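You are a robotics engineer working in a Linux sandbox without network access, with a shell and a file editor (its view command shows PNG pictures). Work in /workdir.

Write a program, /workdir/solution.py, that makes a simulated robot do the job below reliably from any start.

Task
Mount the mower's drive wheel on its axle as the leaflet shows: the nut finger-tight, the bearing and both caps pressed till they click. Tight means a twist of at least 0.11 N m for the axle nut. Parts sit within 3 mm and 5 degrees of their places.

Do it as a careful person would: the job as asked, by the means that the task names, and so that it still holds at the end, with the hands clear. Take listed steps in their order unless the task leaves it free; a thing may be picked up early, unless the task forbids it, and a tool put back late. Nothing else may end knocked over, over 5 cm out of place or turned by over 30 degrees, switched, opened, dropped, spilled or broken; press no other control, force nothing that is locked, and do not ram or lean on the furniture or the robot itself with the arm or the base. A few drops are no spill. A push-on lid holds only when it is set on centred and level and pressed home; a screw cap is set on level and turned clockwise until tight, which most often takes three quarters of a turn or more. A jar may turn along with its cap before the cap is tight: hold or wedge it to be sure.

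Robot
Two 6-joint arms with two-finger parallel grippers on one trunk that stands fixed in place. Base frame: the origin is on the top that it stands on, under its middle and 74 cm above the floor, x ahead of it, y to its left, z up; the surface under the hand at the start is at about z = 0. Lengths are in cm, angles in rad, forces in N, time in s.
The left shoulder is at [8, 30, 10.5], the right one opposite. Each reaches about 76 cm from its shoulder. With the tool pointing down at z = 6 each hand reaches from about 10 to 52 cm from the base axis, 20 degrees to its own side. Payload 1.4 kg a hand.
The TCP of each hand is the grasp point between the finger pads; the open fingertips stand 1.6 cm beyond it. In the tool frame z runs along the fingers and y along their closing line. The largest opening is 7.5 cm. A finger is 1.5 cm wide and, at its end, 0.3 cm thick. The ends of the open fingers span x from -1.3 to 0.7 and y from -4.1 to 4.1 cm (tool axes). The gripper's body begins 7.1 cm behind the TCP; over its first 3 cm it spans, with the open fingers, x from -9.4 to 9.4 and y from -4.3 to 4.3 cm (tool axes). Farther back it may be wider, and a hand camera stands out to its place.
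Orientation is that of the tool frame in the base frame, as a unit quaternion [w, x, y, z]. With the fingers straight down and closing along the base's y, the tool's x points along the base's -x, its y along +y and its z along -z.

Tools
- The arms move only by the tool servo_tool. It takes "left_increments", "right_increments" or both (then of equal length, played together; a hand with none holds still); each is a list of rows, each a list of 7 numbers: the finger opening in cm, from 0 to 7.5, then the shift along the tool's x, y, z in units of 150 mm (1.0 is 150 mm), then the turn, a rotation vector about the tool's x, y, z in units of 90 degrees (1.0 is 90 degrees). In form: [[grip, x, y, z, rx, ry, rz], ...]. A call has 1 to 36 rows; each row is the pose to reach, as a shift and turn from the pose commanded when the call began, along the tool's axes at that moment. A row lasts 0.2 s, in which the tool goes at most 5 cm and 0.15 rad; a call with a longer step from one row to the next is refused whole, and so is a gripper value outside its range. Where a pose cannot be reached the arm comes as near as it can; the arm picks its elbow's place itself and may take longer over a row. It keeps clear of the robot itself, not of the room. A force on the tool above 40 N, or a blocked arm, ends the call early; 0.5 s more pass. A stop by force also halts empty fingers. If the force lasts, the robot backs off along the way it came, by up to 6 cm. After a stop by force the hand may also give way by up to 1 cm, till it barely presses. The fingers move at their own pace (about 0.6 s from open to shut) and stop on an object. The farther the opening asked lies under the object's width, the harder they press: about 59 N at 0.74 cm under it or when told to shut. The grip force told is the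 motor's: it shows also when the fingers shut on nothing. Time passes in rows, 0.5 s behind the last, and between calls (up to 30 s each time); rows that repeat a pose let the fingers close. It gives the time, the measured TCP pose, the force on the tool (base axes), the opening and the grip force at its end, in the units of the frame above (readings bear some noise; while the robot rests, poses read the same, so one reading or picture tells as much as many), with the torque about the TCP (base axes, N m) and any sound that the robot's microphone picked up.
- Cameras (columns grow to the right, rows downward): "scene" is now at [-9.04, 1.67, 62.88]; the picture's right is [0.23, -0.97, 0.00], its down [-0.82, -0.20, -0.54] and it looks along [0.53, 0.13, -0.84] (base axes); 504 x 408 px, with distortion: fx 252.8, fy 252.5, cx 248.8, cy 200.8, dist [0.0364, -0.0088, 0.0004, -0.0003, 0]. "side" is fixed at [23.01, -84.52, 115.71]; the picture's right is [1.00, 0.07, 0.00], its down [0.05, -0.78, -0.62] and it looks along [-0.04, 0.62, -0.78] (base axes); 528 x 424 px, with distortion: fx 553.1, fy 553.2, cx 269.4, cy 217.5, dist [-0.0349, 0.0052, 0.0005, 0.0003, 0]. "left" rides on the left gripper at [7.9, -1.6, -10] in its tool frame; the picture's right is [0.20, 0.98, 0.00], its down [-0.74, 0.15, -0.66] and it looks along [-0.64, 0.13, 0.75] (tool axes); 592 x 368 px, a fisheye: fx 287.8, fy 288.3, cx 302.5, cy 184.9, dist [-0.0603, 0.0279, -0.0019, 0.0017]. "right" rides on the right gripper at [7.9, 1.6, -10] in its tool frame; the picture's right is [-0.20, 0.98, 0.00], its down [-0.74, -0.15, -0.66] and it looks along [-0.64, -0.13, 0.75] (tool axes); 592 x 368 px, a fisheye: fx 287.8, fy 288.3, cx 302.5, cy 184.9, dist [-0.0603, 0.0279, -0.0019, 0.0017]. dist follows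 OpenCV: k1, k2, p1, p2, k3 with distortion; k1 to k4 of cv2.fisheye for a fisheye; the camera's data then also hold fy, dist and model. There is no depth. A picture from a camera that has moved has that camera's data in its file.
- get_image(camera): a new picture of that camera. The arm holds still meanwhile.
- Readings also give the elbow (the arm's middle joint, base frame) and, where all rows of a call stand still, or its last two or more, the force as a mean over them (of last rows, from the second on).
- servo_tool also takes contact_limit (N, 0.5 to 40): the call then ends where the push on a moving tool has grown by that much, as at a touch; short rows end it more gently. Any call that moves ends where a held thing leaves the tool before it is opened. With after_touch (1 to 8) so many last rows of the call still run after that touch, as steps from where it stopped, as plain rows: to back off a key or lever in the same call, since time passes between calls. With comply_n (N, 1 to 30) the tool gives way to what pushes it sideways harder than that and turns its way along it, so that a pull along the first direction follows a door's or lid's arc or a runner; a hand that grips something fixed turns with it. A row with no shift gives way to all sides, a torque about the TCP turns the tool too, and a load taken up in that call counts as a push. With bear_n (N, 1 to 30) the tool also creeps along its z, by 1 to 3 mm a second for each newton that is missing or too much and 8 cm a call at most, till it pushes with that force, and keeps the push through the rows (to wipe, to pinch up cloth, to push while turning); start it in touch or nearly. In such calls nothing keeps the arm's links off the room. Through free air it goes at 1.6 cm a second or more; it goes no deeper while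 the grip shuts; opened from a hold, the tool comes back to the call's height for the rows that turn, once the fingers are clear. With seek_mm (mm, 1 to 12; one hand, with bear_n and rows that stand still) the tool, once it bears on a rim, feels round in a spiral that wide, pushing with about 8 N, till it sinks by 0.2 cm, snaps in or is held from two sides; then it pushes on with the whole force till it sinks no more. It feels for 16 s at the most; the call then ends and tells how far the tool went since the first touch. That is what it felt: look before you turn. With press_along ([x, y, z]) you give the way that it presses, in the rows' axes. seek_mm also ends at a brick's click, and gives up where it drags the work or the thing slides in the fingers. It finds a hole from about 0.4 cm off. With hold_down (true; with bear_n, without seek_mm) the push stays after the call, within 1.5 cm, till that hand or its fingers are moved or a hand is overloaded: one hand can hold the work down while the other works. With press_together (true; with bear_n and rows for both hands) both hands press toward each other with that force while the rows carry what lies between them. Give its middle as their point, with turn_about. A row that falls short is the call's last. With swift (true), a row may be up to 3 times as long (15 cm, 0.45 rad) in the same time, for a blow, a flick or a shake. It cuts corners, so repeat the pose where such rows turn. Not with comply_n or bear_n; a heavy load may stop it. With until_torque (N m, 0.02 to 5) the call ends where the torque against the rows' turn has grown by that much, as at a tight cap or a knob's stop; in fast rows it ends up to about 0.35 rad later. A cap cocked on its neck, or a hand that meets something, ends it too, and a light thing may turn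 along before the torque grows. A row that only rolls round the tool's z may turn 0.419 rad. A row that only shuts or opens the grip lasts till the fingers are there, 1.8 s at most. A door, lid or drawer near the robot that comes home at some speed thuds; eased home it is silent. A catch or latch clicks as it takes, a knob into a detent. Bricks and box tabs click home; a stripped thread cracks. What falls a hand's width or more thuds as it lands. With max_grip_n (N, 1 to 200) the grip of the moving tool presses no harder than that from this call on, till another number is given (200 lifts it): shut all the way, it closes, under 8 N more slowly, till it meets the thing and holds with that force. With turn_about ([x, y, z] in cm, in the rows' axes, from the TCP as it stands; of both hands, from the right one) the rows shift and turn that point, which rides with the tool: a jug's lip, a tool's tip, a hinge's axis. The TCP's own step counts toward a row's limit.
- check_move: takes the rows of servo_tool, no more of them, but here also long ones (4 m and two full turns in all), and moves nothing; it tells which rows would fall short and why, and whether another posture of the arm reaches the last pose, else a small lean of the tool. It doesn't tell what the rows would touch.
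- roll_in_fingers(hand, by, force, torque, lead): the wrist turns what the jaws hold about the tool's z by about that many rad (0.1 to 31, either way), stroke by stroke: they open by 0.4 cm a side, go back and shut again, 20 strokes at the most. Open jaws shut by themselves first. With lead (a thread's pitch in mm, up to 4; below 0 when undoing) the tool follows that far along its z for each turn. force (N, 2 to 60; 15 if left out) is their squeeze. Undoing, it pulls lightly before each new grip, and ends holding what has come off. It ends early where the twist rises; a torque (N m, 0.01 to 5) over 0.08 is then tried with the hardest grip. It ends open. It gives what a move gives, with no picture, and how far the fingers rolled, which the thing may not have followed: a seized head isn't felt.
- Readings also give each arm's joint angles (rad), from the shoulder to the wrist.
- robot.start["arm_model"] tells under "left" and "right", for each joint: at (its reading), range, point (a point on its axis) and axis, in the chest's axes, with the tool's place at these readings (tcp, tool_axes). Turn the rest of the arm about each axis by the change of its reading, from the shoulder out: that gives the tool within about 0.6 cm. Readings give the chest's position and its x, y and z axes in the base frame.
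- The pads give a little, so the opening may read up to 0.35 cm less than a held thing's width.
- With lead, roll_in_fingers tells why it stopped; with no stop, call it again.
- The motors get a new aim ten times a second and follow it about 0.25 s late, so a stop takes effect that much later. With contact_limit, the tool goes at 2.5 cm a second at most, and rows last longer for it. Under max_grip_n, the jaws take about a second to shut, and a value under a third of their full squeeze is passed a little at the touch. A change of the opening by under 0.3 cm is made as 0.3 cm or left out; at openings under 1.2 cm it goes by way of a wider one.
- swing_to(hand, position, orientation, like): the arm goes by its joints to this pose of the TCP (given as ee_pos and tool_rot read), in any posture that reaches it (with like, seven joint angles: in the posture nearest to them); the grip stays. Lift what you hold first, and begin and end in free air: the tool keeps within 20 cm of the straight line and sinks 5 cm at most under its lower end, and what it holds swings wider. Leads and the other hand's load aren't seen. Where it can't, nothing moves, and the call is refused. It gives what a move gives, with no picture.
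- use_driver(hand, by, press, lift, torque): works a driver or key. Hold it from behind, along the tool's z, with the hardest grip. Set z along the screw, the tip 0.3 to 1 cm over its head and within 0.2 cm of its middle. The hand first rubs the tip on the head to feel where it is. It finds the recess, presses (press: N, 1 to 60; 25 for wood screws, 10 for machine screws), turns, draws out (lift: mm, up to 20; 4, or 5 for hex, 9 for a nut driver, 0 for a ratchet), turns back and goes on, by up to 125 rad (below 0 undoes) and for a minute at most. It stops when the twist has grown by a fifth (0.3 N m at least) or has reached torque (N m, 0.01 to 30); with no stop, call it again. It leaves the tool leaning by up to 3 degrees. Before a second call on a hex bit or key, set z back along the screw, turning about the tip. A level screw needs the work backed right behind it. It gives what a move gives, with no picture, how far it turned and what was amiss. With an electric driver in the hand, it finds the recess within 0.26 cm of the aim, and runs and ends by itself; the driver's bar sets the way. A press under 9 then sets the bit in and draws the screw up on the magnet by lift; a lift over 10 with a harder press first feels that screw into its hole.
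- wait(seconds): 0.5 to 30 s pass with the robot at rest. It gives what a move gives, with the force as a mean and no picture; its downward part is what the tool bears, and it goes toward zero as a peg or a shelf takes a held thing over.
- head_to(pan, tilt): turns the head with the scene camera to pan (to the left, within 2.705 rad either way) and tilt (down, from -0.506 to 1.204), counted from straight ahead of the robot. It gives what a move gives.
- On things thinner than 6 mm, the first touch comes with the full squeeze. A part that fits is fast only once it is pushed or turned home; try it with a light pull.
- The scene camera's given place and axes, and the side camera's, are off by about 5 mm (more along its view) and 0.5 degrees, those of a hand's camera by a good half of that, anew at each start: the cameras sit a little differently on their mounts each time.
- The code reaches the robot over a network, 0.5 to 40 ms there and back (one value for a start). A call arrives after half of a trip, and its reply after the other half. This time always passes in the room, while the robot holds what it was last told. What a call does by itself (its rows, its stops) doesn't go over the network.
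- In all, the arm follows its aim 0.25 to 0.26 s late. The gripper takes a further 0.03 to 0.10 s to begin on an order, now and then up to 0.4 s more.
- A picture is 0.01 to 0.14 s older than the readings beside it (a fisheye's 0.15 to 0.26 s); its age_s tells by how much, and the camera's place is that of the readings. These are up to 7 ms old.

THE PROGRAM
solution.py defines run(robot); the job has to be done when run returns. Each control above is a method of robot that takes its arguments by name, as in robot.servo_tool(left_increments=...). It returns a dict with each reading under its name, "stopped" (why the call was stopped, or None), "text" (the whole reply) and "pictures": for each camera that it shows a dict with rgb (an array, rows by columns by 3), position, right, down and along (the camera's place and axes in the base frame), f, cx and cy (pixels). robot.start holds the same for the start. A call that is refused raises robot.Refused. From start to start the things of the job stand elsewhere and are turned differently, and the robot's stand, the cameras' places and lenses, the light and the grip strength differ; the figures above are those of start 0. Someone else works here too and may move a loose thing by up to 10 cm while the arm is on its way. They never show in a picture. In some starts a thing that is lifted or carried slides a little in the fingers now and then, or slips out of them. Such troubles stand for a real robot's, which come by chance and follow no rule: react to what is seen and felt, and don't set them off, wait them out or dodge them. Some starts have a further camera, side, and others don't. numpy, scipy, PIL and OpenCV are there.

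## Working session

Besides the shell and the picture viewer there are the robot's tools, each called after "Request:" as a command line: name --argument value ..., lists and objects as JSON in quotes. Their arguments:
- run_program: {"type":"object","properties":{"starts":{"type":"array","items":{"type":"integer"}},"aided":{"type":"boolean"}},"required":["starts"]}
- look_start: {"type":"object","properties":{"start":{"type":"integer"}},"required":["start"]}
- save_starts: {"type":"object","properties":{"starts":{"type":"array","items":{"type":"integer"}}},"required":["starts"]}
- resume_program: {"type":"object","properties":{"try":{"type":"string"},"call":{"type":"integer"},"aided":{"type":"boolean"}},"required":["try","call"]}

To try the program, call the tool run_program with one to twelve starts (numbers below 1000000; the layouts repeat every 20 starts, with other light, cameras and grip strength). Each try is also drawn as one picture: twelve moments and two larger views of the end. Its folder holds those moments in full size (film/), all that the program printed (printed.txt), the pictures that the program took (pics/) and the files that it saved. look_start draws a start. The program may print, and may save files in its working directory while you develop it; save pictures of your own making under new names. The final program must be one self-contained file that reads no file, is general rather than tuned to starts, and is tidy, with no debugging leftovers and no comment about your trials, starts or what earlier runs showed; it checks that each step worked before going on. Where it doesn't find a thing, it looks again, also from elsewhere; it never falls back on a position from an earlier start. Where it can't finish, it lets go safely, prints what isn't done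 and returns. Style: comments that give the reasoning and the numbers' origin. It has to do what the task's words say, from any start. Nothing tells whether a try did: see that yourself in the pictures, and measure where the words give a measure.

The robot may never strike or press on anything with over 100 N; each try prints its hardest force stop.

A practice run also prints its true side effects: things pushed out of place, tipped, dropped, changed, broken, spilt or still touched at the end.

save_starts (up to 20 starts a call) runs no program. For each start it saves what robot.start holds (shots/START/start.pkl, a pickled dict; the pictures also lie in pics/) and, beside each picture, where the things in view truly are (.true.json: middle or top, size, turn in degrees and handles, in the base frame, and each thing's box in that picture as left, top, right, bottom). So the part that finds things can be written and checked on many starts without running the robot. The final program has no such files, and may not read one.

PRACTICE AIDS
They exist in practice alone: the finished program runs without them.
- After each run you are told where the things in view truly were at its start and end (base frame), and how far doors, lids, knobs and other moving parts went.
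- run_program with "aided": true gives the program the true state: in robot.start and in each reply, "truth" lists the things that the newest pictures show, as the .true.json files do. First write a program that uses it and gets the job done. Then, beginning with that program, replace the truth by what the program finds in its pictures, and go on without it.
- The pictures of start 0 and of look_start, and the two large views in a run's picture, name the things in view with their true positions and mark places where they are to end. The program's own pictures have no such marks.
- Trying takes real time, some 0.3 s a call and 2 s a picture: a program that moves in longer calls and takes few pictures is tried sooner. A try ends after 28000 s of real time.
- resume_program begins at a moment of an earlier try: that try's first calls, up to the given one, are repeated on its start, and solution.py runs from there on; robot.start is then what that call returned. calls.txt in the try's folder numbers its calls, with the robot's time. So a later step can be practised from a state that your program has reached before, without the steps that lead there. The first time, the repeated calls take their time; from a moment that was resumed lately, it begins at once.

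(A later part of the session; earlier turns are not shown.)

Request:
run_program --starts '[3000,3001,3002,3003,3004,3005,3006,3007,3008,3009]'

```text
start 3000: the program ran to its end; ended at 897 s after 553 calls; force stops 0; side effects: none; picture: runs/062_start3000/film.png
truly, at the start (base frame, cm): dust shield middle [43.4, -21.3, 0.8], turned -85.0 degrees; pinion gear middle [36.3, 16.4, 0.7], turned 13.0 degrees; drive wheel middle [29.0, 44.9, 2.2], turned -28.0 degrees; pinion cap middle [28.9, -14.9, 0.5], turned 43.0 degrees; wheel bearing middle [42.4, 3.8, 0.6], turned 32.0 degrees; axle nut middle [30.4, -35.9, 0.6], turned 153.0 degrees; hub cap middle [11.6, -3.9, 1.5], turned 25.0 degrees; wheel leaflet middle [57.9, 20.5, 13.3], turned -84.0 degrees; carburetor middle [35.7, -49.5, 2.6], turned -102.0 degrees; hank of rope middle [64.0, -33.0, 4.4], turned -84.0 degrees; insulator block middle [25.7, -49.3, 0.7], turned -82.0 degrees; spacer plate middle [38.5, -60.0, 1.6], turned -90.0 degrees; carburetor gasket middle [32.0, -60.0, 1.5], turned -90.0 degrees; gasket stand middle [32.0, -60.0, 0.7], turned -90.0 degrees; port gasket middle [25.5, -60.0, 1.5], turned -90.0 degrees; paint can middle [61.0, 64.0, 7.9], turned -70.0 degrees
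truly, at the end (base frame, cm): dust shield middle [26.5, 16.1, 3.1], turned -91.0 degrees; pinion gear middle [31.5, 16.0, 3.3], turned -10.0 degrees; drive wheel middle [26.5, 16.0, 4.9], turned -98.0 degrees; pinion cap middle [31.5, 16.0, 4.5], turned 93.0 degrees; wheel bearing middle [26.5, 16.0, 6.7], turned -179.0 degrees; axle nut middle [26.5, 16.0, 8.0], turned 40.0 degrees; hub cap middle [26.5, 16.0, 7.6], turned 45.0 degrees; insulator block middle [25.7, -49.3, 0.7], turned -82.0 degrees; port gasket middle [25.5, -60.0, 1.5], turned -90.0 degrees; carburetor gasket middle [32.0, -60.0, 1.5], turned -90.0 degrees; gasket stand middle [32.0, -60.0, 0.7], turned -90.0 degrees; carburetor middle [35.7, -49.5, 2.6], turned -102.0 degrees; spacer plate middle [38.5, -60.0, 1.6], turned -90.0 degrees
The drive wheel is mounted.

start 3001: the program ran to its end; ended at 835 s after 509 calls; force stops 0; side effects: none; picture: runs/062_start3001/film.png
truly, at the start (base frame, cm): dust shield middle [32.7, -5.4, 0.8], turned -83.0 degrees; pinion gear middle [45.9, 24.8, 0.7], turned 4.0 degrees; drive wheel middle [24.8, 53.2, 2.2], turned 34.0 degrees; pinion cap middle [23.0, 26.1, 0.5], turned 138.0 degrees; wheel bearing middle [16.9, 17.9, 0.6], turned -138.0 degrees; axle nut middle [13.7, -11.0, 0.6], turned 89.0 degrees; hub cap middle [48.9, -6.4, 1.5], turned -66.0 degrees; carburetor middle [40.7, -39.5, 2.6], turned -102.0 degrees; insulator block middle [30.7, -39.3, 0.7], turned -82.0 degrees; carburetor gasket middle [37.0, -50.0, 1.5], turned -90.0 degrees; wheel leaflet middle [63.1, 34.1, 13.3], turned -80.0 degrees; spacer plate middle [43.5, -50.0, 1.6], turned -90.0 degrees; gasket stand middle [37.0, -50.0, 0.7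], turned -90.0 degrees; port gasket middle [30.5, -50.0, 1.5], turned -90.0 degrees; hank of rope middle [69.0, -23.0, 4.4], turned -84.0 degrees
truly, at the end (base frame, cm): dust shield middle [31.5, 26.1, 3.1], turned -90.0 degrees; pinion gear middle [36.5, 26.0, 3.3], turned 80.0 degrees; drive wheel middle [31.5, 26.0, 4.9], turned -26.0 degrees; pinion cap middle [36.5, 26.0, 4.5], turned -162.0 degrees; wheel bearing middle [31.5, 26.0, 6.7], turned -159.0 degrees; axle nut middle [31.5, 26.0, 8.0], turned -112.0 degrees; hub cap middle [31.5, 26.0, 7.6], turned 24.0 degrees; port gasket middle [30.5, -50.0, 1.5], turned -90.0 degrees; insulator block middle [30.7, -39.3, 0.7], turned -82.0 degrees; carburetor gasket middle [37.0, -50.0, 1.5], turned -90.0 degrees; gasket stand middle [37.0, -50.0, 0.7], turned -90.0 degrees; carburetor middle [40.7, -39.5, 2.6], turned -102.0 degrees; spacer plate middle [43.5, -50.0, 1.6], turned -90.0 degrees; air cleaner base middle [30.5, -87.0, 0.6], turned -86.0 degrees
The drive wheel is mounted.

start 3002: the program ran to its end; ended at 794 s after 497 calls; force stops 0; side effects: none; picture: runs/062_start3002/film.png
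truly, at the start (base frame, cm): dust shield middle [43.3, 15.3, 0.8], turned -74.0 degrees; pinion gear middle [17.3, 28.4, 0.7], turned 13.0 degrees; drive wheel middle [19.1, 62.4, 2.2], turned -138.0 degrees; pinion cap middle [25.6, 13.2, 0.5], turned -117.0 degrees; wheel bearing middle [22.3, 22.8, 0.6], turned -28.0 degrees; axle nut middle [23.7, -9.4, 0.6], turned 6.0 degrees; hub cap middle [18.4, 2.8, 1.5], turned -144.0 degrees; carburetor middle [40.7, -29.5, 2.6], turned -102.0 degrees; insulator block middle [30.7, -29.3, 0.7], turned -82.0 degrees; carburetor gasket middle [37.0, -40.0, 1.5], turned -90.0 degrees; spacer plate middle [43.5, -40.0, 1.6], turned -90.0 degrees; gasket stand middle [37.0, -40.0, 0.7], turned -90.0 degrees; port gasket middle [30.5, -40.0, 1.5], turned -90.0 degrees; wheel leaflet middle [64.5, 33.9, 13.3], turned -89.0 degrees; hank of rope middle [69.0, -13.0, 4.4], turned -84.0 degrees; carburetor leaflet middle [65.9, -63.0, 13.3], turned -90.0 degrees
truly, at the end (base frame, cm): dust shield middle [31.5, 36.1, 3.1], turned -89.0 degrees; pinion gear middle [36.5, 36.0, 3.3], turned -99.0 degrees; drive wheel middle [31.5, 36.0, 4.9], turned 172.0 degrees; pinion cap middle [36.5, 36.0, 4.5], turned -96.0 degrees; wheel bearing middle [31.5, 36.0, 6.7], turned -81.0 degrees; axle nut middle [31.5, 36.0, 8.0], turned 89.0 degrees; hub cap middle [31.5, 36.0, 7.6], turned -84.0 degrees; port gasket middle [30.5, -40.0, 1.5], turned -90.0 degrees; carburetor gasket middle [37.0, -40.0, 1.5], turned -90.0 degrees; gasket stand middle [37.0, -40.0, 0.7], turned -90.0 degrees; insulator block middle [30.7, -29.3, 0.7], turned -82.0 degrees; spacer plate middle [43.5, -40.0, 1.6], turned -90.0 degrees; air cleaner base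 middle [30.5, -77.0, 0.6], turned -86.0 degrees; carburetor middle [40.7, -29.5, 2.6], turned -102.0 degrees; foam pad middle [39.5, -77.0, 0.5], turned -85.0 degrees
Trouble: the wheel bearing is not to be made out where it was seen
The drive wheel is mounted.

start 3003: the program ran to its end; ended at 1228 s after 802 calls; force stops 0; side effects: none; picture: runs/062_start3003/film.png
truly, at the start (base frame, cm): dust shield middle [35.9, -6.4, 0.8], turned 139.0 degrees; pinion gear middle [20.0, -0.7, 0.7], turned 26.0 degrees; drive wheel middle [37.2, 36.6, 2.2], turned 100.0 degrees; pinion cap middle [25.2, 10.6, 0.5], turned 125.0 degrees; wheel bearing middle [27.0, -22.4, 0.6], turned -172.0 degrees; axle nut middle [26.3, -36.9, 0.6], turned 123.0 degrees; hub cap middle [37.4, -27.9, 1.5], turned 105.0 degrees; carburetor middle [40.7, -49.5, 2.6], turned -102.0 degrees; insulator block middle [30.7, -49.3, 0.7], turned -82.0 degrees; hank of rope middle [69.0, -33.0, 4.4], turned -84.0 degrees; wheel leaflet middle [64.4, 10.0, 13.3], turned -95.0 degrees; carburetor gasket middle [37.0, -60.0, 1.5], turned -90.0 degrees; spacer plate middle [43.5, -60.0, 1.6], turned -90.0 degrees; gasket stand middle [37.0, -60.0, 0.7], turned -90.0 degrees; port gasket middle [30.5, -60.0, 1.5], turned -90.0 degrees; paint can middle [66.0, 64.0, 7.9], turned -70.0 degrees
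truly, at the end (base frame, cm): dust shield middle [31.5, 16.1, 3.1], turned -90.0 degrees; pinion gear middle [36.5, 16.0, 3.3], turned 70.0 degrees; drive wheel middle [31.5, 16.0, 4.9], turned 60.0 degrees; pinion cap middle [36.5, 16.0, 4.5], turned 134.0 degrees; axle nut middle [31.5, 16.0, 8.0], turned -10.0 degrees; hub cap middle [31.5, 16.0, 7.6], turned -85.0 degrees; insulator block middle [30.7, -49.3, 0.7], turned -82.0 degrees; port gasket middle [30.5, -60.0, 1.5], turned -90.0 degrees; carburetor gasket middle [37.0, -60.0, 1.5], turned -90.0 degrees; gasket stand middle [37.0, -60.0, 0.7], turned -90.0 degrees; carburetor middle [40.7, -49.5, 2.6], turned -102.0 degrees; spacer plate middle [43.5, -60.0, 1.6], turned -90.0 degrees
Trouble: the left arm was stopped: stopped in row 11 (left hand): the held thing left the tool; the commanded pose is now the measured one
Trouble: the axle nut is not to be made out where it was seen
Trouble: the axle nut is not to be made out where it was seen
The drive wheel is mounted.

start 3004: the program ran to its end; ended at 852 s after 513 calls; force stops 0; side effects: none; picture: runs/062_start3004/film.png
truly, at the start (base frame, cm): dust shield middle [43.7, -1.6, 0.8], turned 40.0 degrees; pinion gear middle [19.5, 14.0, 0.7], turned 169.0 degrees; drive wheel middle [31.8, 61.1, 2.2], turned -48.0 degrees; pinion cap middle [20.7, -13.1, 0.5], turned 139.0 degrees; wheel bearing middle [25.9, -2.0, 0.6], turned 148.0 degrees; axle nut middle [30.5, -17.5, 0.6], turned -115.0 degrees; hub cap middle [36.2, -24.4, 1.5], turned -92.0 degrees; carburetor middle [40.7, -39.5, 2.6], turned -102.0 degrees; insulator block middle [30.7, -39.3, 0.7], turned -82.0 degrees; carburetor gasket middle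 [37.0, -50.0, 1.5], turned -90.0 degrees; spacer plate middle [43.5, -50.0, 1.6], turned -90.0 degrees; gasket stand middle [37.0, -50.0, 0.7], turned -90.0 degrees; port gasket middle [30.5, -50.0, 1.5], turned -90.0 degrees; wheel leaflet middle [65.8, 26.6, 13.3], turned -89.0 degrees; hank of rope middle [69.0, -23.0, 4.4], turned -84.0 degrees
truly, at the end (base frame, cm): dust shield middle [31.5, 26.1, 3.1], turned -91.0 degrees; pinion gear middle [36.5, 26.0, 3.3], turned -143.0 degrees; drive wheel middle [31.5, 26.0, 4.9], turned -107.0 degrees; pinion cap middle [36.5, 26.0, 4.5], turned -157.0 degrees; wheel bearing middle [31.5, 26.0, 6.7], turned -161.0 degrees; axle nut middle [31.5, 26.0, 8.0], turned 71.0 degrees; hub cap middle [31.5, 26.0, 7.6], turned 28.0 degrees; port gasket middle [30.5, -50.0, 1.5], turned -90.0 degrees; insulator block middle [30.7, -39.3, 0.7], turned -82.0 degrees; carburetor gasket middle [37.0, -50.0, 1.5], turned -90.0 degrees; gasket stand middle [37.0, -50.0, 0.7], turned -90.0 degrees; carburetor middle [40.7, -39.5, 2.6], turned -102.0 degrees; spacer plate middle [43.5, -50.0, 1.6], turned -90.0 degrees; air cleaner base middle [30.5, -87.0, 0.6], turned -86.0 degrees
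The drive wheel is mounted.

start 3005: the program ran to its end; ended at 948 s after 590 calls; force stops 0; side effects: none; picture: runs/062_start3005/film.png
truly, at the start (base frame, cm): dust shield middle [31.3, -6.4, 0.8], turned -162.0 degrees; pinion gear middle [41.5, -23.3, 0.7], turned 51.0 degrees; drive wheel middle [27.1, 45.3, 2.2], turned 66.0 degrees; pinion cap middle [45.3, -2.5, 0.5], turned 154.0 degrees; wheel bearing middle [19.6, -22.3, 0.6], turned 59.0 degrees; axle nut middle [12.5, 12.1, 0.6], turned -138.0 degrees; hub cap middle [12.4, -5.3, 1.5], turned 59.0 degrees; carburetor middle [35.7, -49.5, 2.6], turned -102.0 degrees; wheel leaflet middle [60.2, 13.8, 13.3], turned -89.0 degrees; hank of rope middle [64.0, -33.0, 4.4], turned -84.0 degrees; insulator block middle [25.7, -49.3, 0.7], turned -82.0 degrees; spacer plate middle [38.5, -60.0, 1.6], turned -90.0 degrees; carburetor gasket middle [32.0, -60.0, 1.5], turned -90.0 degrees; gasket stand middle [32.0, -60.0, 0.7], turned -90.0 degrees; port gasket middle [25.5, -60.0, 1.5], turned -90.0 degrees; paint can middle [61.0, 64.0, 7.9], turned -70.0 degrees
truly, at the end (base frame, cm): dust shield middle [26.5, 16.0, 3.1], turned -90.0 degrees; drive wheel middle [26.5, 16.0, 4.9], turned 6.0 degrees; pinion cap middle [31.5, 16.0, 4.5], turned -5.0 degrees; wheel bearing middle [26.5, 16.0, 6.7], turned 49.0 degrees; axle nut middle [26.5, 16.0, 8.0], turned -10.0 degrees; hub cap middle [26.5, 16.0, 7.6], turned 90.0 degrees; insulator block middle [25.7, -49.3, 0.7], turned -82.0 degrees; port gasket middle [25.5, -60.0, 1.5], turned -90.0 degrees; carburetor gasket middle [32.0, -60.0, 1.5], turned -90.0 degrees; gasket stand middle [32.0, -60.0, 0.7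], turned -90.0 degrees; carburetor middle [35.7, -49.5, 2.6], turned -102.0 degrees; spacer plate middle [38.5, -60.0, 1.6], turned -90.0 degrees
The drive wheel is mounted.

start 3006: the program ran to its end; ended at 906 s after 557 calls; force stops 0; side effects: none; picture: runs/062_start3006/film.png
truly, at the start (base frame, cm): dust shield middle [41.5, -11.1, 0.8], turned -157.0 degrees; pinion gear middle [47.4, 11.3, 0.7], turned -16.0 degrees; drive wheel middle [30.3, 38.0, 2.2], turned -166.0 degrees; pinion cap middle [49.5, 18.4, 0.5], turned -132.0 degrees; wheel bearing middle [28.2, -31.2, 0.6], turned -169.0 degrees; axle nut middle [20.1, -1.3, 0.6], turned -131.0 degrees; hub cap middle [48.8, -28.6, 1.5], turned -95.0 degrees; carburetor middle [40.7, -49.5, 2.6], turned -102.0 degrees; insulator block middle [30.7, -49.3, 0.7], turned -82.0 degrees; hank of rope middle [69.0, -33.0, 4.4], turned -84.0 degrees; carburetor gasket middle [37.0, -60.0, 1.5], turned -90.0 degrees; wheel leaflet middle [66.3, 10.2, 13.3], turned -91.0 degrees; spacer plate middle [43.5, -60.0, 1.6], turned -90.0 degrees; gasket stand middle [37.0, -60.0, 0.7], turned -90.0 degrees; port gasket middle [30.5, -60.0, 1.5], turned -90.0 degrees; paint can middle [66.0, 64.0, 7.9], turned -70.0 degrees
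truly, at the end (base frame, cm): dust shield middle [31.5, 16.1, 3.1], turned -90.0 degrees; pinion gear middle [36.5, 16.0, 3.3], turned 62.0 degrees; drive wheel middle [31.5, 16.0, 4.9], turned 154.0 degrees; pinion cap middle [36.5, 16.0, 4.5], turned 118.0 degrees; wheel bearing middle [31.5, 16.0, 6.7], turned 52.0 degrees; axle nut middle [31.5, 16.0, 8.0], turned -11.0 degrees; hub cap middle [31.5, 16.0, 7.6], turned 12.0 degrees; insulator block middle [30.7, -49.3, 0.7], turned -82.0 degrees; port gasket middle [30.5, -60.0, 1.5], turned -90.0 degrees; carburetor gasket middle [37.0, -60.0, 1.5], turned -90.0 degrees; gasket stand middle [37.0, -60.0, 0.7], turned -90.0 degrees; carburetor middle [40.7, -49.5, 2.6], turned -102.0 degrees; spacer plate middle [43.5, -60.0, 1.6], turned -90.0 degrees
Trouble: the axle nut is not to be made out where it was seen
The drive wheel is mounted.

start 3007: the program ran to its end; ended at 908 s after 560 calls; force stops 0; side effects: none; picture: runs/062_start3007/film.png
truly, at the start (base frame, cm): dust shield middle [41.7, -9.4, 0.8], turned -178.0 degrees; pinion gear middle [27.8, -18.7, 0.7], turned 88.0 degrees; drive wheel middle [29.7, 48.0, 2.2], turned 3.0 degrees; pinion cap middle [37.9, 9.9, 0.5], turned 178.0 degrees; wheel bearing middle [20.7, 17.8, 0.6], turned -111.0 degrees; axle nut middle [25.7, -11.7, 0.6], turned 103.0 degrees; hub cap middle [28.2, 2.7, 1.5], turned 162.0 degrees; carburetor middle [40.7, -39.5, 2.6], turned -102.0 degrees; insulator block middle [30.7, -39.3, 0.7], turned -82.0 degrees; carburetor gasket middle [37.0, -50.0, 1.5], turned -90.0 degrees; spacer plate middle [43.5, -50.0, 1.6], turned -90.0 degrees; gasket stand middle [37.0, -50.0, 0.7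], turned -90.0 degrees; port gasket middle [30.5, -50.0, 1.5], turned -90.0 degrees; wheel leaflet middle [62.8, 16.0, 13.3], turned -85.0 degrees; hank of rope middle [69.0, -23.0, 4.4], turned -84.0 degrees
truly, at the end (base frame, cm): dust shield middle [31.5, 26.0, 3.1], turned -90.0 degrees; pinion gear middle [36.5, 26.0, 3.3], turned 123.0 degrees; drive wheel middle [31.5, 26.0, 4.9], turned -46.0 degrees; pinion cap middle [36.5, 26.0, 4.5], turned -132.0 degrees; wheel bearing middle [31.5, 26.0, 6.7], turned 0.0 degrees; axle nut middle [31.5, 26.0, 8.0], turned 8.0 degrees; hub cap middle [31.5, 26.0, 7.6], turned -158.0 degrees; port gasket middle [30.5, -50.0, 1.5], turned -90.0 degrees; insulator block middle [30.7, -39.3, 0.7], turned -82.0 degrees; carburetor gasket middle [37.0, -50.0, 1.5], turned -90.0 degrees; gasket stand middle [37.0, -50.0, 0.7], turned -90.0 degrees; carburetor middle [40.7, -39.5, 2.6], turned -102.0 degrees; spacer plate middle [43.5, -50.0, 1.6], turned -90.0 degrees
The drive wheel is mounted.

start 3008: the program ran to its end; ended at 1007 s after 630 calls; force stops 0; side effects: none; picture: runs/062_start3008/film.png
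truly, at the start (base frame, cm): dust shield middle [33.5, -13.2, 0.8], turned 166.0 degrees; pinion gear middle [54.6, -5.5, 0.7], turned 16.0 degrees; drive wheel middle [34.6, 37.3, 2.2], turned 56.0 degrees; pinion cap middle [25.1, -33.0, 0.5], turned 144.0 degrees; wheel bearing middle [33.7, -1.4, 0.6], turned 179.0 degrees; axle nut middle [45.6, 2.5, 0.6], turned -28.0 degrees; hub cap middle [47.2, -37.8, 1.5], turned -122.0 degrees; carburetor middle [40.7, -49.5, 2.6], turned -102.0 degrees; wheel leaflet middle [63.5, 21.0, 13.3], turned -93.0 degrees; insulator block middle [30.7, -49.3, 0.7], turned -82.0 degrees; hank of rope middle [69.0, -33.0, 4.4], turned -84.0 degrees; carburetor gasket middle [37.0, -60.0, 1.5], turned -90.0 degrees; spacer plate middle [43.5, -60.0, 1.6], turned -90.0 degrees; gasket stand middle [37.0, -60.0, 0.7], turned -90.0 degrees; port gasket middle [30.5, -60.0, 1.5], turned -90.0 degrees; paint can middle [66.0, 64.0, 7.9], turned -70.0 degrees
truly, at the end (base frame, cm): dust shield middle [31.5, 16.0, 3.1], turned -90.0 degrees; pinion gear middle [36.5, 16.0, 3.3], turned 31.0 degrees; drive wheel middle [31.5, 16.0, 4.9], turned 13.0 degrees; pinion cap middle [36.5, 16.0, 4.5], turned -86.0 degrees; wheel bearing middle [31.5, 16.0, 6.7], turned 69.0 degrees; axle nut middle [31.5, 16.0, 8.0], turned 169.0 degrees; hub cap middle [31.5, 16.0, 7.6], turned -1.0 degrees; insulator block middle [30.7, -49.3, 0.7], turned -82.0 degrees; port gasket middle [30.5, -60.0, 1.5], turned -90.0 degrees; carburetor gasket middle [37.0, -60.0, 1.5], turned -90.0 degrees; gasket stand middle [37.0, -60.0, 0.7], turned -90.0 degrees; carburetor middle [40.7, -49.5, 2.6], turned -102.0 degrees; spacer plate middle [43.5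, -60.0, 1.6], turned -90.0 degrees
The drive wheel is mounted.

start 3009: the program ran to its end; ended at 949 s after 643 calls; force stops 0; side effects: none; picture: runs/062_start3009/film.png
truly, at the start (base frame, cm): dust shield middle [26.6, -16.3, 0.8], turned -78.0 degrees; pinion gear middle [40.4, 19.8, 0.7], turned 141.0 degrees; drive wheel middle [60.5, 22.1, 2.2], turned 26.0 degrees; pinion cap middle [23.4, 14.4, 0.5], turned -80.0 degrees; wheel bearing middle [11.0, -19.6, 0.6], turned 51.0 degrees; axle nut middle [17.5, -35.0, 0.6], turned -149.0 degrees; hub cap middle [12.3, 16.8, 1.5], turned -40.0 degrees; hank of rope middle [25.5, -50.9, 4.4], turned -129.0 degrees; wheel leaflet middle [62.5, -10.5, 13.3], turned -136.0 degrees; carburetor middle [-6.2, -42.6, 2.6], turned -147.0 degrees
truly, at the end (base frame, cm): dust shield middle [33.6, 10.3, 3.1], turned -136.0 degrees; pinion gear middle [37.1, 6.7, 3.3], turned 13.0 degrees; drive wheel middle [33.6, 10.3, 4.9], turned -7.0 degrees; pinion cap middle [37.1, 6.7, 4.5], turned -168.0 degrees; wheel bearing middle [33.6, 10.3, 6.7], turned -154.0 degrees; hub cap middle [33.6, 10.3, 7.6], turned -75.0 degrees; hank of rope middle [25.5, -50.9, 4.4], turned -129.0 degrees; carburetor middle [-6.2, -42.6, 2.6], turned -147.0 degrees; spacer plate middle [-11.6, -52.0, 1.6], turned -135.0 degrees; insulator block middle [-13.2, -35.4, 0.7], turned -127.0 degrees; carburetor gasket middle [-16.2, -47.4, 1.5], turned -135.0 degrees; gasket stand middle [-16.3, -47.4, 0.7], turned -135.0 degrees; port gasket middle [-20.8, -42.8, 1.5], turned -135.0 degrees
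The drive wheel is mounted.
```

Request:
run_program --starts '[3010,3011,3012,3013,3014,3015,3016,3017,3018,3019]'

```text
start 3010: the program ran to its end; ended at 1014 s after 620 calls; force stops 0; side effects: none; picture: runs/063_start3010/film.png
truly, at the start (base frame, cm): dust shield middle [37.5, -6.7, 0.8], turned 58.0 degrees; pinion gear middle [18.6, -24.1, 0.7], turned 74.0 degrees; drive wheel middle [26.9, 46.3, 2.2], turned -77.0 degrees; pinion cap middle [11.4, 4.5, 0.5], turned 59.0 degrees; wheel bearing middle [18.1, 7.2, 0.6], turned -29.0 degrees; axle nut middle [8.0, -12.7, 0.6], turned -72.0 degrees; hub cap middle [33.3, -21.7, 1.5], turned 78.0 degrees; carburetor middle [35.7, -49.5, 2.6], turned -102.0 degrees; wheel leaflet middle [59.8, 15.5, 13.3], turned -87.0 degrees; hank of rope middle [64.0, -33.0, 4.4], turned -84.0 degrees; insulator block middle [25.7, -49.3, 0.7], turned -82.0 degrees; spacer plate middle [38.5, -60.0, 1.6], turned -90.0 degrees; carburetor gasket middle [32.0, -60.0, 1.5], turned -90.0 degrees; gasket stand middle [32.0, -60.0, 0.7], turned -90.0 degrees; port gasket middle [25.5, -60.0, 1.5], turned -90.0 degrees; paint can middle [61.0, 64.0, 7.9], turned -70.0 degrees
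truly, at the end (base frame, cm): dust shield middle [26.5, 16.0, 3.1], turned -90.0 degrees; pinion gear middle [31.5, 16.0, 3.3], turned -135.0 degrees; drive wheel middle [26.5, 16.0, 4.9], turned -138.0 degrees; pinion cap middle [31.5, 16.0, 4.5], turned 109.0 degrees; wheel bearing middle [26.5, 16.0, 6.7], turned -130.0 degrees; axle nut middle [26.5, 16.0, 8.0], turned -10.0 degrees; hub cap middle [26.5, 16.0, 7.6], turned -64.0 degrees; insulator block middle [25.7, -49.3, 0.7], turned -82.0 degrees; port gasket middle [25.5, -60.0, 1.5], turned -90.0 degrees; carburetor gasket middle [32.0, -60.0, 1.5], turned -90.0 degrees; gasket stand middle [32.0, -60.0, 0.7], turned -90.0 degrees; carburetor middle [35.7, -49.5, 2.6], turned -102.0 degrees; spacer plate middle [38.5, -60.0, 1.6], turned -90.0 degrees
Trouble: the left arm was stopped: stopped in row 8 (left hand): the held thing left the tool; the commanded pose is now the measured one
The drive wheel is mounted.

start 3011: the program ran to its end; ended at 974 s after 595 calls; force stops 0; side effects: none; picture: runs/063_start3011/film.png
truly, at the start (base frame, cm): dust shield middle [34.7, -5.1, 0.8], turned -37.0 degrees; pinion gear middle [19.3, 7.9, 0.7], turned 12.0 degrees; drive wheel middle [34.6, 46.5, 2.2], turned -20.0 degrees; pinion cap middle [14.1, -14.6, 0.5], turned -89.0 degrees; wheel bearing middle [45.9, 22.1, 0.6], turned 89.0 degrees; axle nut middle [37.4, -31.9, 0.6], turned 123.0 degrees; hub cap middle [23.7, -23.1, 1.5], turned 162.0 degrees; carburetor middle [35.7, -49.5, 2.6], turned -102.0 degrees; wheel leaflet middle [60.9, 14.9, 13.3], turned -91.0 degrees; hank of rope middle [64.0, -33.0, 4.4], turned -84.0 degrees; insulator block middle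 [25.7, -49.3, 0.7], turned -82.0 degrees; spacer plate middle [38.5, -60.0, 1.6], turned -90.0 degrees; carburetor gasket middle [32.0, -60.0, 1.5], turned -90.0 degrees; gasket stand middle [32.0, -60.0, 0.7], turned -90.0 degrees; port gasket middle [25.5, -60.0, 1.5], turned -90.0 degrees; paint can middle [61.0, 64.0, 7.9], turned -70.0 degrees
truly, at the end (base frame, cm): dust shield middle [26.5, 16.1, 3.1], turned -90.0 degrees; pinion gear middle [31.5, 16.0, 3.3], turned -40.0 degrees; drive wheel middle [26.5, 16.0, 4.9], turned -79.0 degrees; pinion cap middle [31.5, 16.0, 4.5], turned -39.0 degrees; wheel bearing middle [26.5, 16.0, 6.7], turned 130.0 degrees; axle nut middle [26.5, 16.0, 8.0], turned 51.0 degrees; hub cap middle [26.5, 16.0, 7.6], turned 12.0 degrees; insulator block middle [25.7, -49.3, 0.7], turned -82.0 degrees; port gasket middle [25.5, -60.0, 1.5], turned -90.0 degrees; carburetor gasket middle [32.0, -60.0, 1.5], turned -90.0 degrees; gasket stand middle [32.0, -60.0, 0.7], turned -90.0 degrees; carburetor middle [35.7, -49.5, 2.6], turned -102.0 degrees; spacer plate middle [38.5, -60.0, 1.6], turned -90.0 degrees
Trouble: the pinion cap is not to be made out where it was seen
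The drive wheel is mounted.

start 3012: the program ran to its end; ended at 868 s after 535 calls; force stops 0; side effects: none; picture: runs/063_start3012/film.png
truly, at the start (base frame, cm): dust shield middle [33.1, -43.4, 0.8], turned 94.0 degrees; pinion gear middle [36.2, -28.5, 0.7], turned 23.0 degrees; drive wheel middle [22.4, 5.1, 2.2], turned -124.0 degrees; pinion cap middle [20.0, -28.1, 0.5], turned 73.0 degrees; wheel bearing middle [25.1, -24.9, 0.6], turned -153.0 degrees; axle nut middle [15.7, -60.9, 0.6], turned -33.0 degrees; hub cap middle [57.1, -54.0, 1.5], turned -47.0 degrees; paint can middle [66.0, 34.0, 7.9], turned -70.0 degrees; wheel leaflet middle [57.6, -3.9, 13.3], turned -71.0 degrees
truly, at the end (base frame, cm): dust shield middle [31.5, -13.9, 3.1], turned -90.0 degrees; pinion gear middle [36.5, -14.0, 3.3], turned -49.0 degrees; drive wheel middle [31.5, -14.0, 4.9], turned -150.0 degrees; pinion cap middle [36.5, -14.0, 4.5], turned 114.0 degrees; wheel bearing middle [31.5, -14.0, 6.7], turned -62.0 degrees; axle nut middle [31.5, -14.0, 8.0], turned 171.0 degrees; hub cap middle [31.5, -14.0, 7.6], turned 43.0 degrees; insulator block middle [30.7, -79.3, 0.7], turned -82.0 degrees; paint can middle [66.0, 34.0, 7.9], turned -70.0 degrees; carburetor middle [40.7, -79.5, 2.6], turned -102.0 degrees
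The drive wheel is mounted.

start 3013: the program ran to its end; ended at 1001 s after 613 calls; force stops 0; side effects: none; picture: runs/063_start3013/film.png
truly, at the start (base frame, cm): dust shield middle [43.7, -13.4, 0.8], turned -14.0 degrees; pinion gear middle [18.5, -31.8, 0.7], turned 161.0 degrees; drive wheel middle [38.7, 39.6, 2.2], turned -54.0 degrees; pinion cap middle [29.0, -13.8, 0.5], turned -7.0 degrees; wheel bearing middle [34.4, -28.3, 0.6], turned 41.0 degrees; axle nut middle [26.8, -21.7, 0.6], turned 68.0 degrees; hub cap middle [41.6, -27.7, 1.5], turned 107.0 degrees; carburetor middle [40.7, -49.5, 2.6], turned -102.0 degrees; insulator block middle [30.7, -49.3, 0.7], turned -82.0 degrees; wheel leaflet middle [64.8, 16.5, 13.3], turned -89.0 degrees; hank of rope middle [69.0, -33.0, 4.4], turned -84.0 degrees; carburetor gasket middle [37.0, -60.0, 1.5], turned -90.0 degrees; spacer plate middle [43.5, -60.0, 1.6], turned -90.0 degrees; gasket stand middle [37.0, -60.0, 0.7], turned -90.0 degrees; port gasket middle [30.5, -60.0, 1.5], turned -90.0 degrees; paint can middle [66.0, 64.0, 7.9], turned -70.0 degrees
truly, at the end (base frame, cm): dust shield middle [31.5, 16.1, 3.1], turned -90.0 degrees; pinion gear middle [36.5, 16.0, 3.3], turned -42.0 degrees; drive wheel middle [31.5, 16.0, 4.9], turned -94.0 degrees; pinion cap middle [36.5, 16.0, 4.5], turned 54.0 degrees; wheel bearing middle [31.5, 16.0, 6.7], turned -78.0 degrees; axle nut middle [31.5, 16.0, 8.0], turned -70.0 degrees; hub cap middle [31.5, 16.0, 7.6], turned -96.0 degrees; insulator block middle [30.7, -49.3, 0.7], turned -82.0 degrees; port gasket middle [30.5, -60.0, 1.5], turned -90.0 degrees; carburetor gasket middle [37.0, -60.0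, 1.5], turned -90.0 degrees; gasket stand middle [37.0, -60.0, 0.7], turned -90.0 degrees; carburetor middle [40.7, -49.5, 2.6], turned -102.0 degrees; spacer plate middle [43.5, -60.0, 1.6], turned -90.0 degrees
The drive wheel is mounted.

start 3014: the program ran to its end; ended at 1067 s after 653 calls; force stops 0; side effects: none; picture: runs/063_start3014/film.png
truly, at the start (base frame, cm): dust shield middle [53.5, -22.0, 0.8], turned -170.0 degrees; pinion gear middle [58.8, -1.7, 0.7], turned 79.0 degrees; drive wheel middle [38.7, 54.1, 2.2], turned -130.0 degrees; pinion cap middle [27.1, -0.3, 0.5], turned -2.0 degrees; wheel bearing middle [49.7, 4.7, 0.6], turned -133.0 degrees; axle nut middle [42.1, -7.7, 0.6], turned -148.0 degrees; hub cap middle [37.7, -29.5, 1.5], turned -163.0 degrees; carburetor middle [40.7, -49.5, 2.6], turned -102.0 degrees; wheel leaflet middle [64.2, 24.0, 13.3], turned -90.0 degrees; insulator block middle [30.7, -49.3, 0.7], turned -82.0 degrees; hank of rope middle [69.0, -33.0, 4.4], turned -84.0 degrees; carburetor gasket middle [37.0, -60.0, 1.5], turned -90.0 degrees; spacer plate middle [43.5, -60.0, 1.6], turned -90.0 degrees; gasket stand middle [37.0, -60.0, 0.7], turned -90.0 degrees; port gasket middle [30.5, -60.0, 1.5], turned -90.0 degrees; paint can middle [66.0, 64.0, 7.9], turned -70.0 degrees
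truly, at the end (base frame, cm): dust shield middle [31.5, 16.0, 3.1], turned -91.0 degrees; pinion gear middle [36.5, 16.0, 3.3], turned 135.0 degrees; drive wheel middle [31.5, 16.0, 4.9], turned 140.0 degrees; pinion cap middle [36.5, 16.0, 4.5], turned 59.0 degrees; wheel bearing middle [31.5, 16.0, 6.7], turned -104.0 degrees; axle nut middle [31.5, 16.0, 8.0], turned -9.0 degrees; hub cap middle [31.5, 16.0, 7.6], turned -2.0 degrees; insulator block middle [30.7, -49.3, 0.7], turned -82.0 degrees; port gasket middle [30.5, -60.0, 1.5], turned -90.0 degrees; carburetor gasket middle [37.0, -60.0, 1.5], turned -90.0 degrees; gasket stand middle [37.0, -60.0, 0.7], turned -90.0 degrees; carburetor middle [40.7, -49.5, 2.6], turned -102.0 degrees; spacer plate middle [43.5, -60.0, 1.6], turned -90.0 degrees
Trouble: the drive wheel is not gripped: the opening is 4.7 cm
The drive wheel is mounted.

start 3015: the program ran to its end; ended at 828 s after 510 calls; force stops 0; side effects: none; picture: runs/063_start3015/film.png
truly, at the start (base frame, cm): dust shield middle [42.4, -3.5, 0.8], turned -8.0 degrees; pinion gear middle [35.4, 9.0, 0.7], turned 148.0 degrees; drive wheel middle [24.6, 52.2, 2.2], turned -22.0 degrees; pinion cap middle [26.1, 21.0, 0.5], turned 63.0 degrees; wheel bearing middle [47.9, -21.3, 0.6], turned -58.0 degrees; axle nut middle [22.5, -9.4, 0.6], turned -39.0 degrees; hub cap middle [26.0, 7.6, 1.5], turned 155.0 degrees; carburetor middle [40.7, -39.5, 2.6], turned -102.0 degrees; insulator block middle [30.7, -39.3, 0.7], turned -82.0 degrees; carburetor gasket middle [37.0, -50.0, 1.5], turned -90.0 degrees; spacer plate middle [43.5, -50.0, 1.6], turned -90.0 degrees; gasket stand middle [37.0, -50.0, 0.7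], turned -90.0 degrees; port gasket middle [30.5, -50.0, 1.5], turned -90.0 degrees; wheel leaflet middle [65.9, 25.0, 13.3], turned -90.0 degrees; hank of rope middle [69.0, -23.0, 4.4], turned -84.0 degrees
truly, at the end (base frame, cm): dust shield middle [31.5, 26.1, 3.1], turned -91.0 degrees; pinion gear middle [36.5, 26.0, 3.3], turned -131.0 degrees; drive wheel middle [31.5, 26.0, 4.9], turned -72.0 degrees; pinion cap middle [36.5, 26.0, 4.5], turned -8.0 degrees; wheel bearing middle [31.5, 26.0, 6.7], turned 153.0 degrees; axle nut middle [31.5, 26.0, 8.0], turned 70.0 degrees; hub cap middle [31.5, 26.0, 7.6], turned -156.0 degrees; port gasket middle [30.5, -50.0, 1.5], turned -90.0 degrees; insulator block middle [30.7, -39.3, 0.7], turned -82.0 degrees; carburetor gasket middle [37.0, -50.0, 1.5], turned -90.0 degrees; gasket stand middle [37.0, -50.0, 0.7], turned -90.0 degrees; carburetor middle [40.7, -39.5, 2.6], turned -102.0 degrees; spacer plate middle [43.5, -50.0, 1.6], turned -90.0 degrees
Trouble: the pinion cap is not to be made out where it was seen
The drive wheel is mounted.

start 3016: the program ran to its end; ended at 864 s after 540 calls; force stops 0; side effects: none; picture: runs/063_start3016/film.png
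truly, at the start (base frame, cm): dust shield middle [39.1, -5.2, 0.8], turned -120.0 degrees; pinion gear middle [35.7, -21.8, 0.7], turned -75.0 degrees; drive wheel middle [30.9, 46.9, 2.2], turned 114.0 degrees; pinion cap middle [21.3, -19.3, 0.5], turned -153.0 degrees; wheel bearing middle [15.4, -19.1, 0.6], turned 173.0 degrees; axle nut middle [48.3, 20.0, 0.6], turned 135.0 degrees; hub cap middle [11.9, 2.6, 1.5], turned -56.0 degrees; carburetor middle [40.7, -39.5, 2.6], turned -102.0 degrees; insulator block middle [30.7, -39.3, 0.7], turned -82.0 degrees; wheel leaflet middle [62.7, 35.4, 13.3], turned -90.0 degrees; carburetor gasket middle [37.0, -50.0, 1.5], turned -90.0 degrees; spacer plate middle [43.5, -50.0, 1.6], turned -90.0 degrees; gasket stand middle [37.0, -50.0, 0.7], turned -90.0 degrees; port gasket middle [30.5, -50.0, 1.5], turned -90.0 degrees; hank of rope middle [69.0, -23.0, 4.4], turned -84.0 degrees
truly, at the end (base frame, cm): dust shield middle [31.5, 26.1, 3.1], turned -90.0 degrees; pinion gear middle [36.5, 26.0, 3.3], turned 27.0 degrees; drive wheel middle [31.5, 26.0, 4.9], turned 76.0 degrees; pinion cap middle [36.5, 26.0, 4.5], turned -134.0 degrees; wheel bearing middle [31.5, 26.0, 6.7], turned -127.0 degrees; axle nut middle [31.5, 26.0, 8.0], turned -111.0 degrees; hub cap middle [31.5, 26.0, 7.6], turned 115.0 degrees; port gasket middle [30.5, -50.0, 1.5], turned -90.0 degrees; insulator block middle [30.7, -39.3, 0.7], turned -82.0 degrees; carburetor gasket middle [37.0, -50.0, 1.5], turned -90.0 degrees; gasket stand middle [37.0, -50.0, 0.7], turned -90.0 degrees; carburetor middle [40.7, -39.5, 2.6], turned -102.0 degrees; spacer plate middle [43.5, -50.0, 1.6], turned -90.0 degrees; air cleaner base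 middle [30.5, -87.0, 0.6], turned -86.0 degrees
The drive wheel is mounted.

start 3017: the program ran to its end; ended at 1085 s after 681 calls; force stops 0; side effects: none; picture: runs/063_start3017/film.png
truly, at the start (base frame, cm): dust shield middle [29.4, -4.9, 0.8], turned 79.0 degrees; pinion gear middle [19.9, -19.2, 0.7], turned 142.0 degrees; drive wheel middle [29.1, 49.4, 2.2], turned -80.0 degrees; pinion cap middle [40.4, -18.1, 0.5], turned 10.0 degrees; wheel bearing middle [41.9, 12.5, 0.6], turned -81.0 degrees; axle nut middle [13.9, -19.4, 0.6], turned -114.0 degrees; hub cap middle [6.5, 8.4, 1.5], turned -158.0 degrees; hank of rope middle [59.0, -33.0, 4.4], turned -84.0 degrees; wheel leaflet middle [55.9, 15.0, 13.3], turned -90.0 degrees; carburetor middle [30.7, -49.5, 2.6], turned -102.0 degrees; insulator block middle [20.7, -49.3, 0.7], turned -82.0 degrees; spacer plate middle [33.5, -60.0, 1.6], turned -90.0 degrees; carburetor gasket middle [27.0, -60.0, 1.5], turned -90.0 degrees; gasket stand middle [27.0, -60.0, 0.7], turned -90.0 degrees; paint can middle [56.0, 64.0, 7.9], turned -70.0 degrees
truly, at the end (base frame, cm): dust shield middle [21.5, 16.0, 3.1], turned -91.0 degrees; pinion gear middle [26.5, 16.0, 3.3], turned -142.0 degrees; drive wheel middle [21.5, 16.0, 4.9], turned -114.0 degrees; pinion cap middle [26.5, 16.0, 4.5], turned 130.0 degrees; wheel bearing middle [21.5, 16.0, 6.7], turned -101.0 degrees; axle nut middle [21.5, 16.0, 8.0], turned 99.0 degrees; hub cap middle [21.5, 16.0, 7.6], turned 172.0 degrees; insulator block middle [20.7, -49.3, 0.7], turned -82.0 degrees; port gasket middle [20.5, -60.0, 1.5], turned -90.0 degrees; carburetor gasket middle [27.0, -60.0, 1.5], turned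 -90.0 degrees; gasket stand middle [27.0, -60.0, 0.7], turned -90.0 degrees; carburetor middle [30.7, -49.5, 2.6], turned -102.0 degrees; spacer plate middle [33.5, -60.0, 1.6], turned -90.0 degrees
Trouble: the drive wheel is not gripped: the opening is 4.72 cm
Trouble: the drive wheel is not gripped: the opening is 4.72 cm
Trouble: the drive wheel is not gripped: the opening is 4.72 cm
The drive wheel is mounted.

start 3018: the program ran to its end; ended at 958 s after 587 calls; force stops 0; side effects: none; picture: runs/063_start3018/film.png
truly, at the start (base frame, cm): dust shield middle [45.5, -13.4, 0.8], turned -61.0 degrees; pinion gear middle [16.9, -28.4, 0.7], turned -61.0 degrees; drive wheel middle [28.0, 39.9, 2.2], turned -106.0 degrees; pinion cap middle [22.4, 4.9, 0.5], turned -146.0 degrees; wheel bearing middle [27.9, -11.8, 0.6], turned -86.0 degrees; axle nut middle [28.6, 1.3, 0.6], turned 90.0 degrees; hub cap middle [50.5, -34.0, 1.5], turned -178.0 degrees; wheel leaflet middle [57.7, 25.8, 13.3], turned -106.0 degrees; carburetor middle [40.7, -49.5, 2.6], turned -102.0 degrees; insulator block middle [30.7, -49.3, 0.7], turned -82.0 degrees; hank of rope middle [69.0, -33.0, 4.4], turned -84.0 degrees; carburetor gasket middle [37.0, -60.0, 1.5], turned -90.0 degrees; spacer plate middle [43.5, -60.0, 1.6], turned -90.0 degrees; gasket stand middle [37.0, -60.0, 0.7], turned -90.0 degrees; port gasket middle [30.5, -60.0, 1.5], turned -90.0 degrees; paint can middle [66.0, 64.0, 7.9], turned -70.0 degrees
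truly, at the end (base frame, cm): dust shield middle [31.5, 16.1, 3.1], turned -91.0 degrees; pinion gear middle [36.5, 16.0, 3.3], turned 8.0 degrees; drive wheel middle [31.5, 16.0, 4.9], turned -146.0 degrees; pinion cap middle [36.5, 16.0, 4.5], turned -97.0 degrees; wheel bearing middle [31.5, 16.0, 6.7], turned -78.0 degrees; hub cap middle [31.5, 16.0, 7.6], turned -89.0 degrees; insulator block middle [30.7, -49.3, 0.7], turned -82.0 degrees; port gasket middle [30.5, -60.0, 1.5], turned -90.0 degrees; carburetor gasket middle [37.0, -60.0, 1.5], turned -90.0 degrees; gasket stand middle [37.0, -60.0, 0.7], turned -90.0 degrees; carburetor middle [40.7, -49.5, 2.6], turned -102.0 degrees; spacer plate middle [43.5, -60.0, 1.6], turned -90.0 degrees
The drive wheel is mounted.

start 3019: the program ran to its end; ended at 834 s after 515 calls; force stops 0; side effects: none; picture: runs/063_start3019/film.png
truly, at the start (base frame, cm): dust shield middle [31.2, -10.9, 0.8], turned -60.0 degrees; pinion gear middle [17.4, 0.5, 0.7], turned 73.0 degrees; drive wheel middle [26.4, 45.4, 2.2], turned 130.0 degrees; pinion cap middle [32.9, 4.7, 0.5], turned 175.0 degrees; wheel bearing middle [0.9, -9.8, 0.6], turned 141.0 degrees; axle nut middle [8.9, -5.5, 0.6], turned -29.0 degrees; hub cap middle [34.2, -29.0, 1.5], turned -150.0 degrees; wheel leaflet middle [54.7, 15.3, 13.3], turned -92.0 degrees; hank of rope middle [59.0, -33.0, 4.4], turned -84.0 degrees; carburetor middle [30.7, -49.5, 2.6], turned -102.0 degrees; insulator block middle [20.7, -49.3, 0.7], turned -82.0 degrees; spacer plate middle [33.5, -60.0, 1.6], turned -90.0 degrees; carburetor gasket middle [27.0, -60.0, 1.5], turned -90.0 degrees; gasket stand middle [27.0, -60.0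, 0.7], turned -90.0 degrees; paint can middle [56.0, 64.0, 7.9], turned -70.0 degrees
truly, at the end (base frame, cm): dust shield middle [21.5, 16.1, 3.1], turned -91.0 degrees; pinion gear middle [26.5, 16.0, 3.3], turned 145.0 degrees; drive wheel middle [21.5, 16.0, 4.9], turned 60.0 degrees; pinion cap middle [26.5, 16.0, 4.5], turned -174.0 degrees; wheel bearing middle [21.5, 16.0, 6.7], turned 161.0 degrees; axle nut middle [21.5, 16.0, 8.0], turned 99.0 degrees; hub cap middle [21.5, 16.0, 7.6], turned -60.0 degrees; insulator block middle [20.7, -49.3, 0.7], turned -82.0 degrees; port gasket middle [20.5, -60.0, 1.5], turned -90.0 degrees; carburetor gasket middle [27.0, -60.0, 1.5], turned -90.0 degrees; carburetor middle [30.7, -49.5, 2.6], turned -102.0 degrees; gasket stand middle [27.0, -60.0, 0.7], turned -90.0 degrees; spacer plate middle [33.5, -60.0, 1.6], turned -90.0 degrees
Trouble: the axle nut is not to be made out where it was seen
The drive wheel is mounted.
```

```bash
cd /workdir && md5sum solution.py && grep -n -A8 "def holds" src/c_arm.py; grep -n -B1 -A8 "^WHEEL" src/b_things.py; sed -n 1,50p src/b_things.py; head -5 runs/063_start3017/calls.txt; echo; grep -h "load moved" -A1 runs/061_*/log.txt | grep -B1 "held drive wheel" | grep -o "opening .*" | sort | uniq -c
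```

```text
324fab3bd240a268d535942e4bfde324  solution.py
72:    def holds(self):
73-        """Whether the opening fits the part in the fingers; the pads give by up to 0.35 cm. A tumbled part may be caught any way."""
74-        opening, more = self.read('opening'), .3 if self.load is NUT else .15       # the nut is wider across its corners
75-        return self.load is not None and (opening > .5 if self.load.tumbled else -.45 < opening - self.load.width < more)
76-
77-    # ---- kinematics
78-
79-    def links(self, q):
80-        a = (q - self.rest)[..., None, None]
108-PINION_CAP = Part('pinion cap', pinion_cap_edges, [(.95, 0, 1.)], 0, 1.9, .25, 4.0, SHAFT_TOP, SHAFT_X)
109:WHEEL = Wheel('drive wheel', wheel_edges, [(9.9, 0, 2.86), (2.55, 2.86, 3.35), (2.1, 3.35, 4.4)], 0, 4.2, 3.68, 2.7, AXLE_TOP - 1.17)
110-BEARING = Part('wheel bearing', bearing_edges, [(1.39, 0, 1.), (1.6, 1., 1.2)], 0, 3.1, .6, 6.1, AXLE_TOP)
111-NUT = Part('axle nut', nut_edges, [(1.1, 0, .2), (.88, .2, 1.2)], np.pi / 3, 1.65, .58, 7.37, AXLE_TOP)
112-HUB_CAP = Part('hub cap', hub_cap_edges, [(2.5, 0, 2.9)], 0, 5.0, 1.2, 6.1, 6.97)
113-PARTS = [SHIELD, GEAR, PINION_CAP, WHEEL, BEARING, NUT, HUB_CAP]      # in the leaflet's order
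114-PUSH_FITS = [PINION_CAP, BEARING, HUB_CAP]
115-
116-# ---------------------------------------------------------------- the gripper (tool frame)
117-


# ---------------------------------------------------------------- the things of the job
# All sizes were measured from pictures of the parts. Each thing's frame stands on its underside,
# on its axis; the base's x runs from the axle to the drive shaft.

BOARD_TOP = 1.8
ARM_TOP = BOARD_TOP + .48            # the red arm that carries axle and shaft
AXLE_TOP = BOARD_TOP + 6.72
THREAD = 1.22                        # its length; under it the axle is thicker
SHAFT_TOP = BOARD_TOP + 2.59
SHAFT_X = 5.0
BOARD_X, BOARD_Y = (-3.994, 8.354), (-12.948, 9.382)


def base_edges(eye):
    (x0, x1), (y0, y1), z, shaft = BOARD_X, BOARD_Y, BOARD_TOP, (SHAFT_X, 0)
    rows = [edge((x0, y0, z), (x0, y1, z), (-1, 0, 0), LIGHT, 30), edge((x1, y0, z), (x1, y1, z), (1, 0, 0), LIGHT, 30),
            edge((x0, y0, z), (x1, y0, z), (0, -1, 0), LIGHT, 16), edge((x0, y1, z), (x1, y1, z), (0, 1, 0), LIGHT, 16),
            arc(2.0, ARM_TOP, RED, 20, np.pi, np.pi / 2), arc(2.4, ARM_TOP, RED, 20, 0, np.pi / 2, shaft),
            flanks(.6, ARM_TOP + .5, AXLE_TOP - 1.6, eye, ANY, 8), axle_tip_edges(eye),
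            flanks(.58, ARM_TOP + .3, SHAFT_TOP - .3, eye, ANY, 5, shaft)]
    rows += [arc(.394, z + .07, (-1, 0, .6), 12, at=(x, y)) for x in (-2.91, 7.27) for y in (-11.87, 8.304)]
    # The lever's detent holes lie on a circle round the shaft.
    rows += [arc(.323, z, DARK, 12, at=(SHAFT_X + 8.6 * np.cos(a), 8.6 * np.sin(a)))
             for a in rad([-73.9, -83.9, -111.9, -121.9, -131.9])]
    return np.concatenate(rows)


def axle_tip_edges(eye):
    return np.concatenate([arc(.4, AXLE_TOP, ANY, 16), flanks(.5, AXLE_TOP - .9, AXLE_TOP - .3, eye, ANY, 3)])


def shield_edges(eye):
    return np.concatenate([arc(7.2, .2, GREY + DARK, 60), arc(.665, .2, LIGHT - GREY, 16, at=(SHAFT_X, 0)),
                           arc(.652, 1.59, DARK, 14), near(1.21, 1.59, eye, LIGHT, 16), near(1.21, .2, eye, DARK, 16)])


def gear_edges(eye):
    rows = [arc(.6, 1.4, DARK, 16)]
    for a in np.arange(13) * 2 * np.pi / 13:
        out, side = np.array([np.cos(a), np.sin(a), 0]), np.array([-np.sin(a), np.cos(a), 0])
        rows += [edge(1.15 * out + s * .192 * side + 1.4 * UP, 1.45 * out + s * .125 * side + 1.4 * UP, s * side, ANY, 2)
                 for s in (-1, 1)]
        rows.append(arc(1.5, 1.4, ANY, 1, a))
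    return np.concatenate(rows)


def pinion_cap_edges(eye):
    return np.concatenate([far(.935, .87, eye, ORANGE, 16), near(.935, 0, eye, ORANGE, 16, 1.4),
1 1.3 s head_to
2 1.3 s get_image
3 3.4 s head_to
4 3.5 s get_image
5 6.0 s head_to

      2 opening 4.02
      8 opening 4.03
      2 opening 4.04
      4 opening 4.05
      6 opening 4.06
     13 opening 4.07
      4 opening 4.09
      4 opening 4.13
      4 opening 4.15
      4 opening 4.17
```

```bash
cd /workdir && grep -n -i "max_grip\|open" runs/063_start3017/calls.txt | head -60 | cut -c1-220; ls runs/063_start3017/pics | grep png | tr '\n' ' '
```

```text
000_left.png 000_right.png 000_scene.png 000_side.png 002_scene.png 004_scene.png 006_scene.png 009_left.png 016_right.png 021_scene.png 023_scene.png 025_scene.png 031_right.png 036_right.png 040_right.png 045_right.png 049_right.png 054_right.png 063_left.png 067_left.png 072_left.png 077_left.png 081_left.png 086_left.png 091_left.png 098_left.png 102_left.png 104_left.png 106_scene.png 108_scene.png 110_scene.png 116_left.png 128_left.png 139_left.png 144_left.png 146_left.png 148_scene.png 150_scene.png 152_scene.png 157_left.png 169_left.png 177_left.png 180_left.png 182_left.png 187_left.png 191_left.png 210_left.png 214_left.png 222_left.png 226_left.png 228_left.png 231_left.png 236_left.png 248_left.png 254_right.png 261_right.png 264_right.png 266_right.png 268_scene.png 270_scene.png 272_scene.png 276_right.png 290_left.png 296_left.png 301_left.png 303_left.png 306_left.png 310_left.png 327_left.png 331_left.png 338_left.png 345_left.png 352_left.png 358_left.png 362_left.png 367_left.png 373_left.png 377_left.png 384_left.png 390_left.png 394_left.png 398_left.png 404_left.png 408_left.png 415_left.png 420_left.png 425_left.png 429_left.png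 434_left.png 439_left.png 441_left.png 445_left.png 449_left.png 463_left.png 469_left.png 475_left.png 478_left.png 480_left.png 484_left.png 488_left.png 500_left.png 516_left.png 524_left.png 529_left.png 531_left.png 536_left.png 545_left.png 551_left.png 560_left.png 562_left.png 565_left.png 569_left.png 585_left.png 689_left.png 696_left.png 703_left.png 705_left.png 709_left.png 713_left.png 727_left.png 
```

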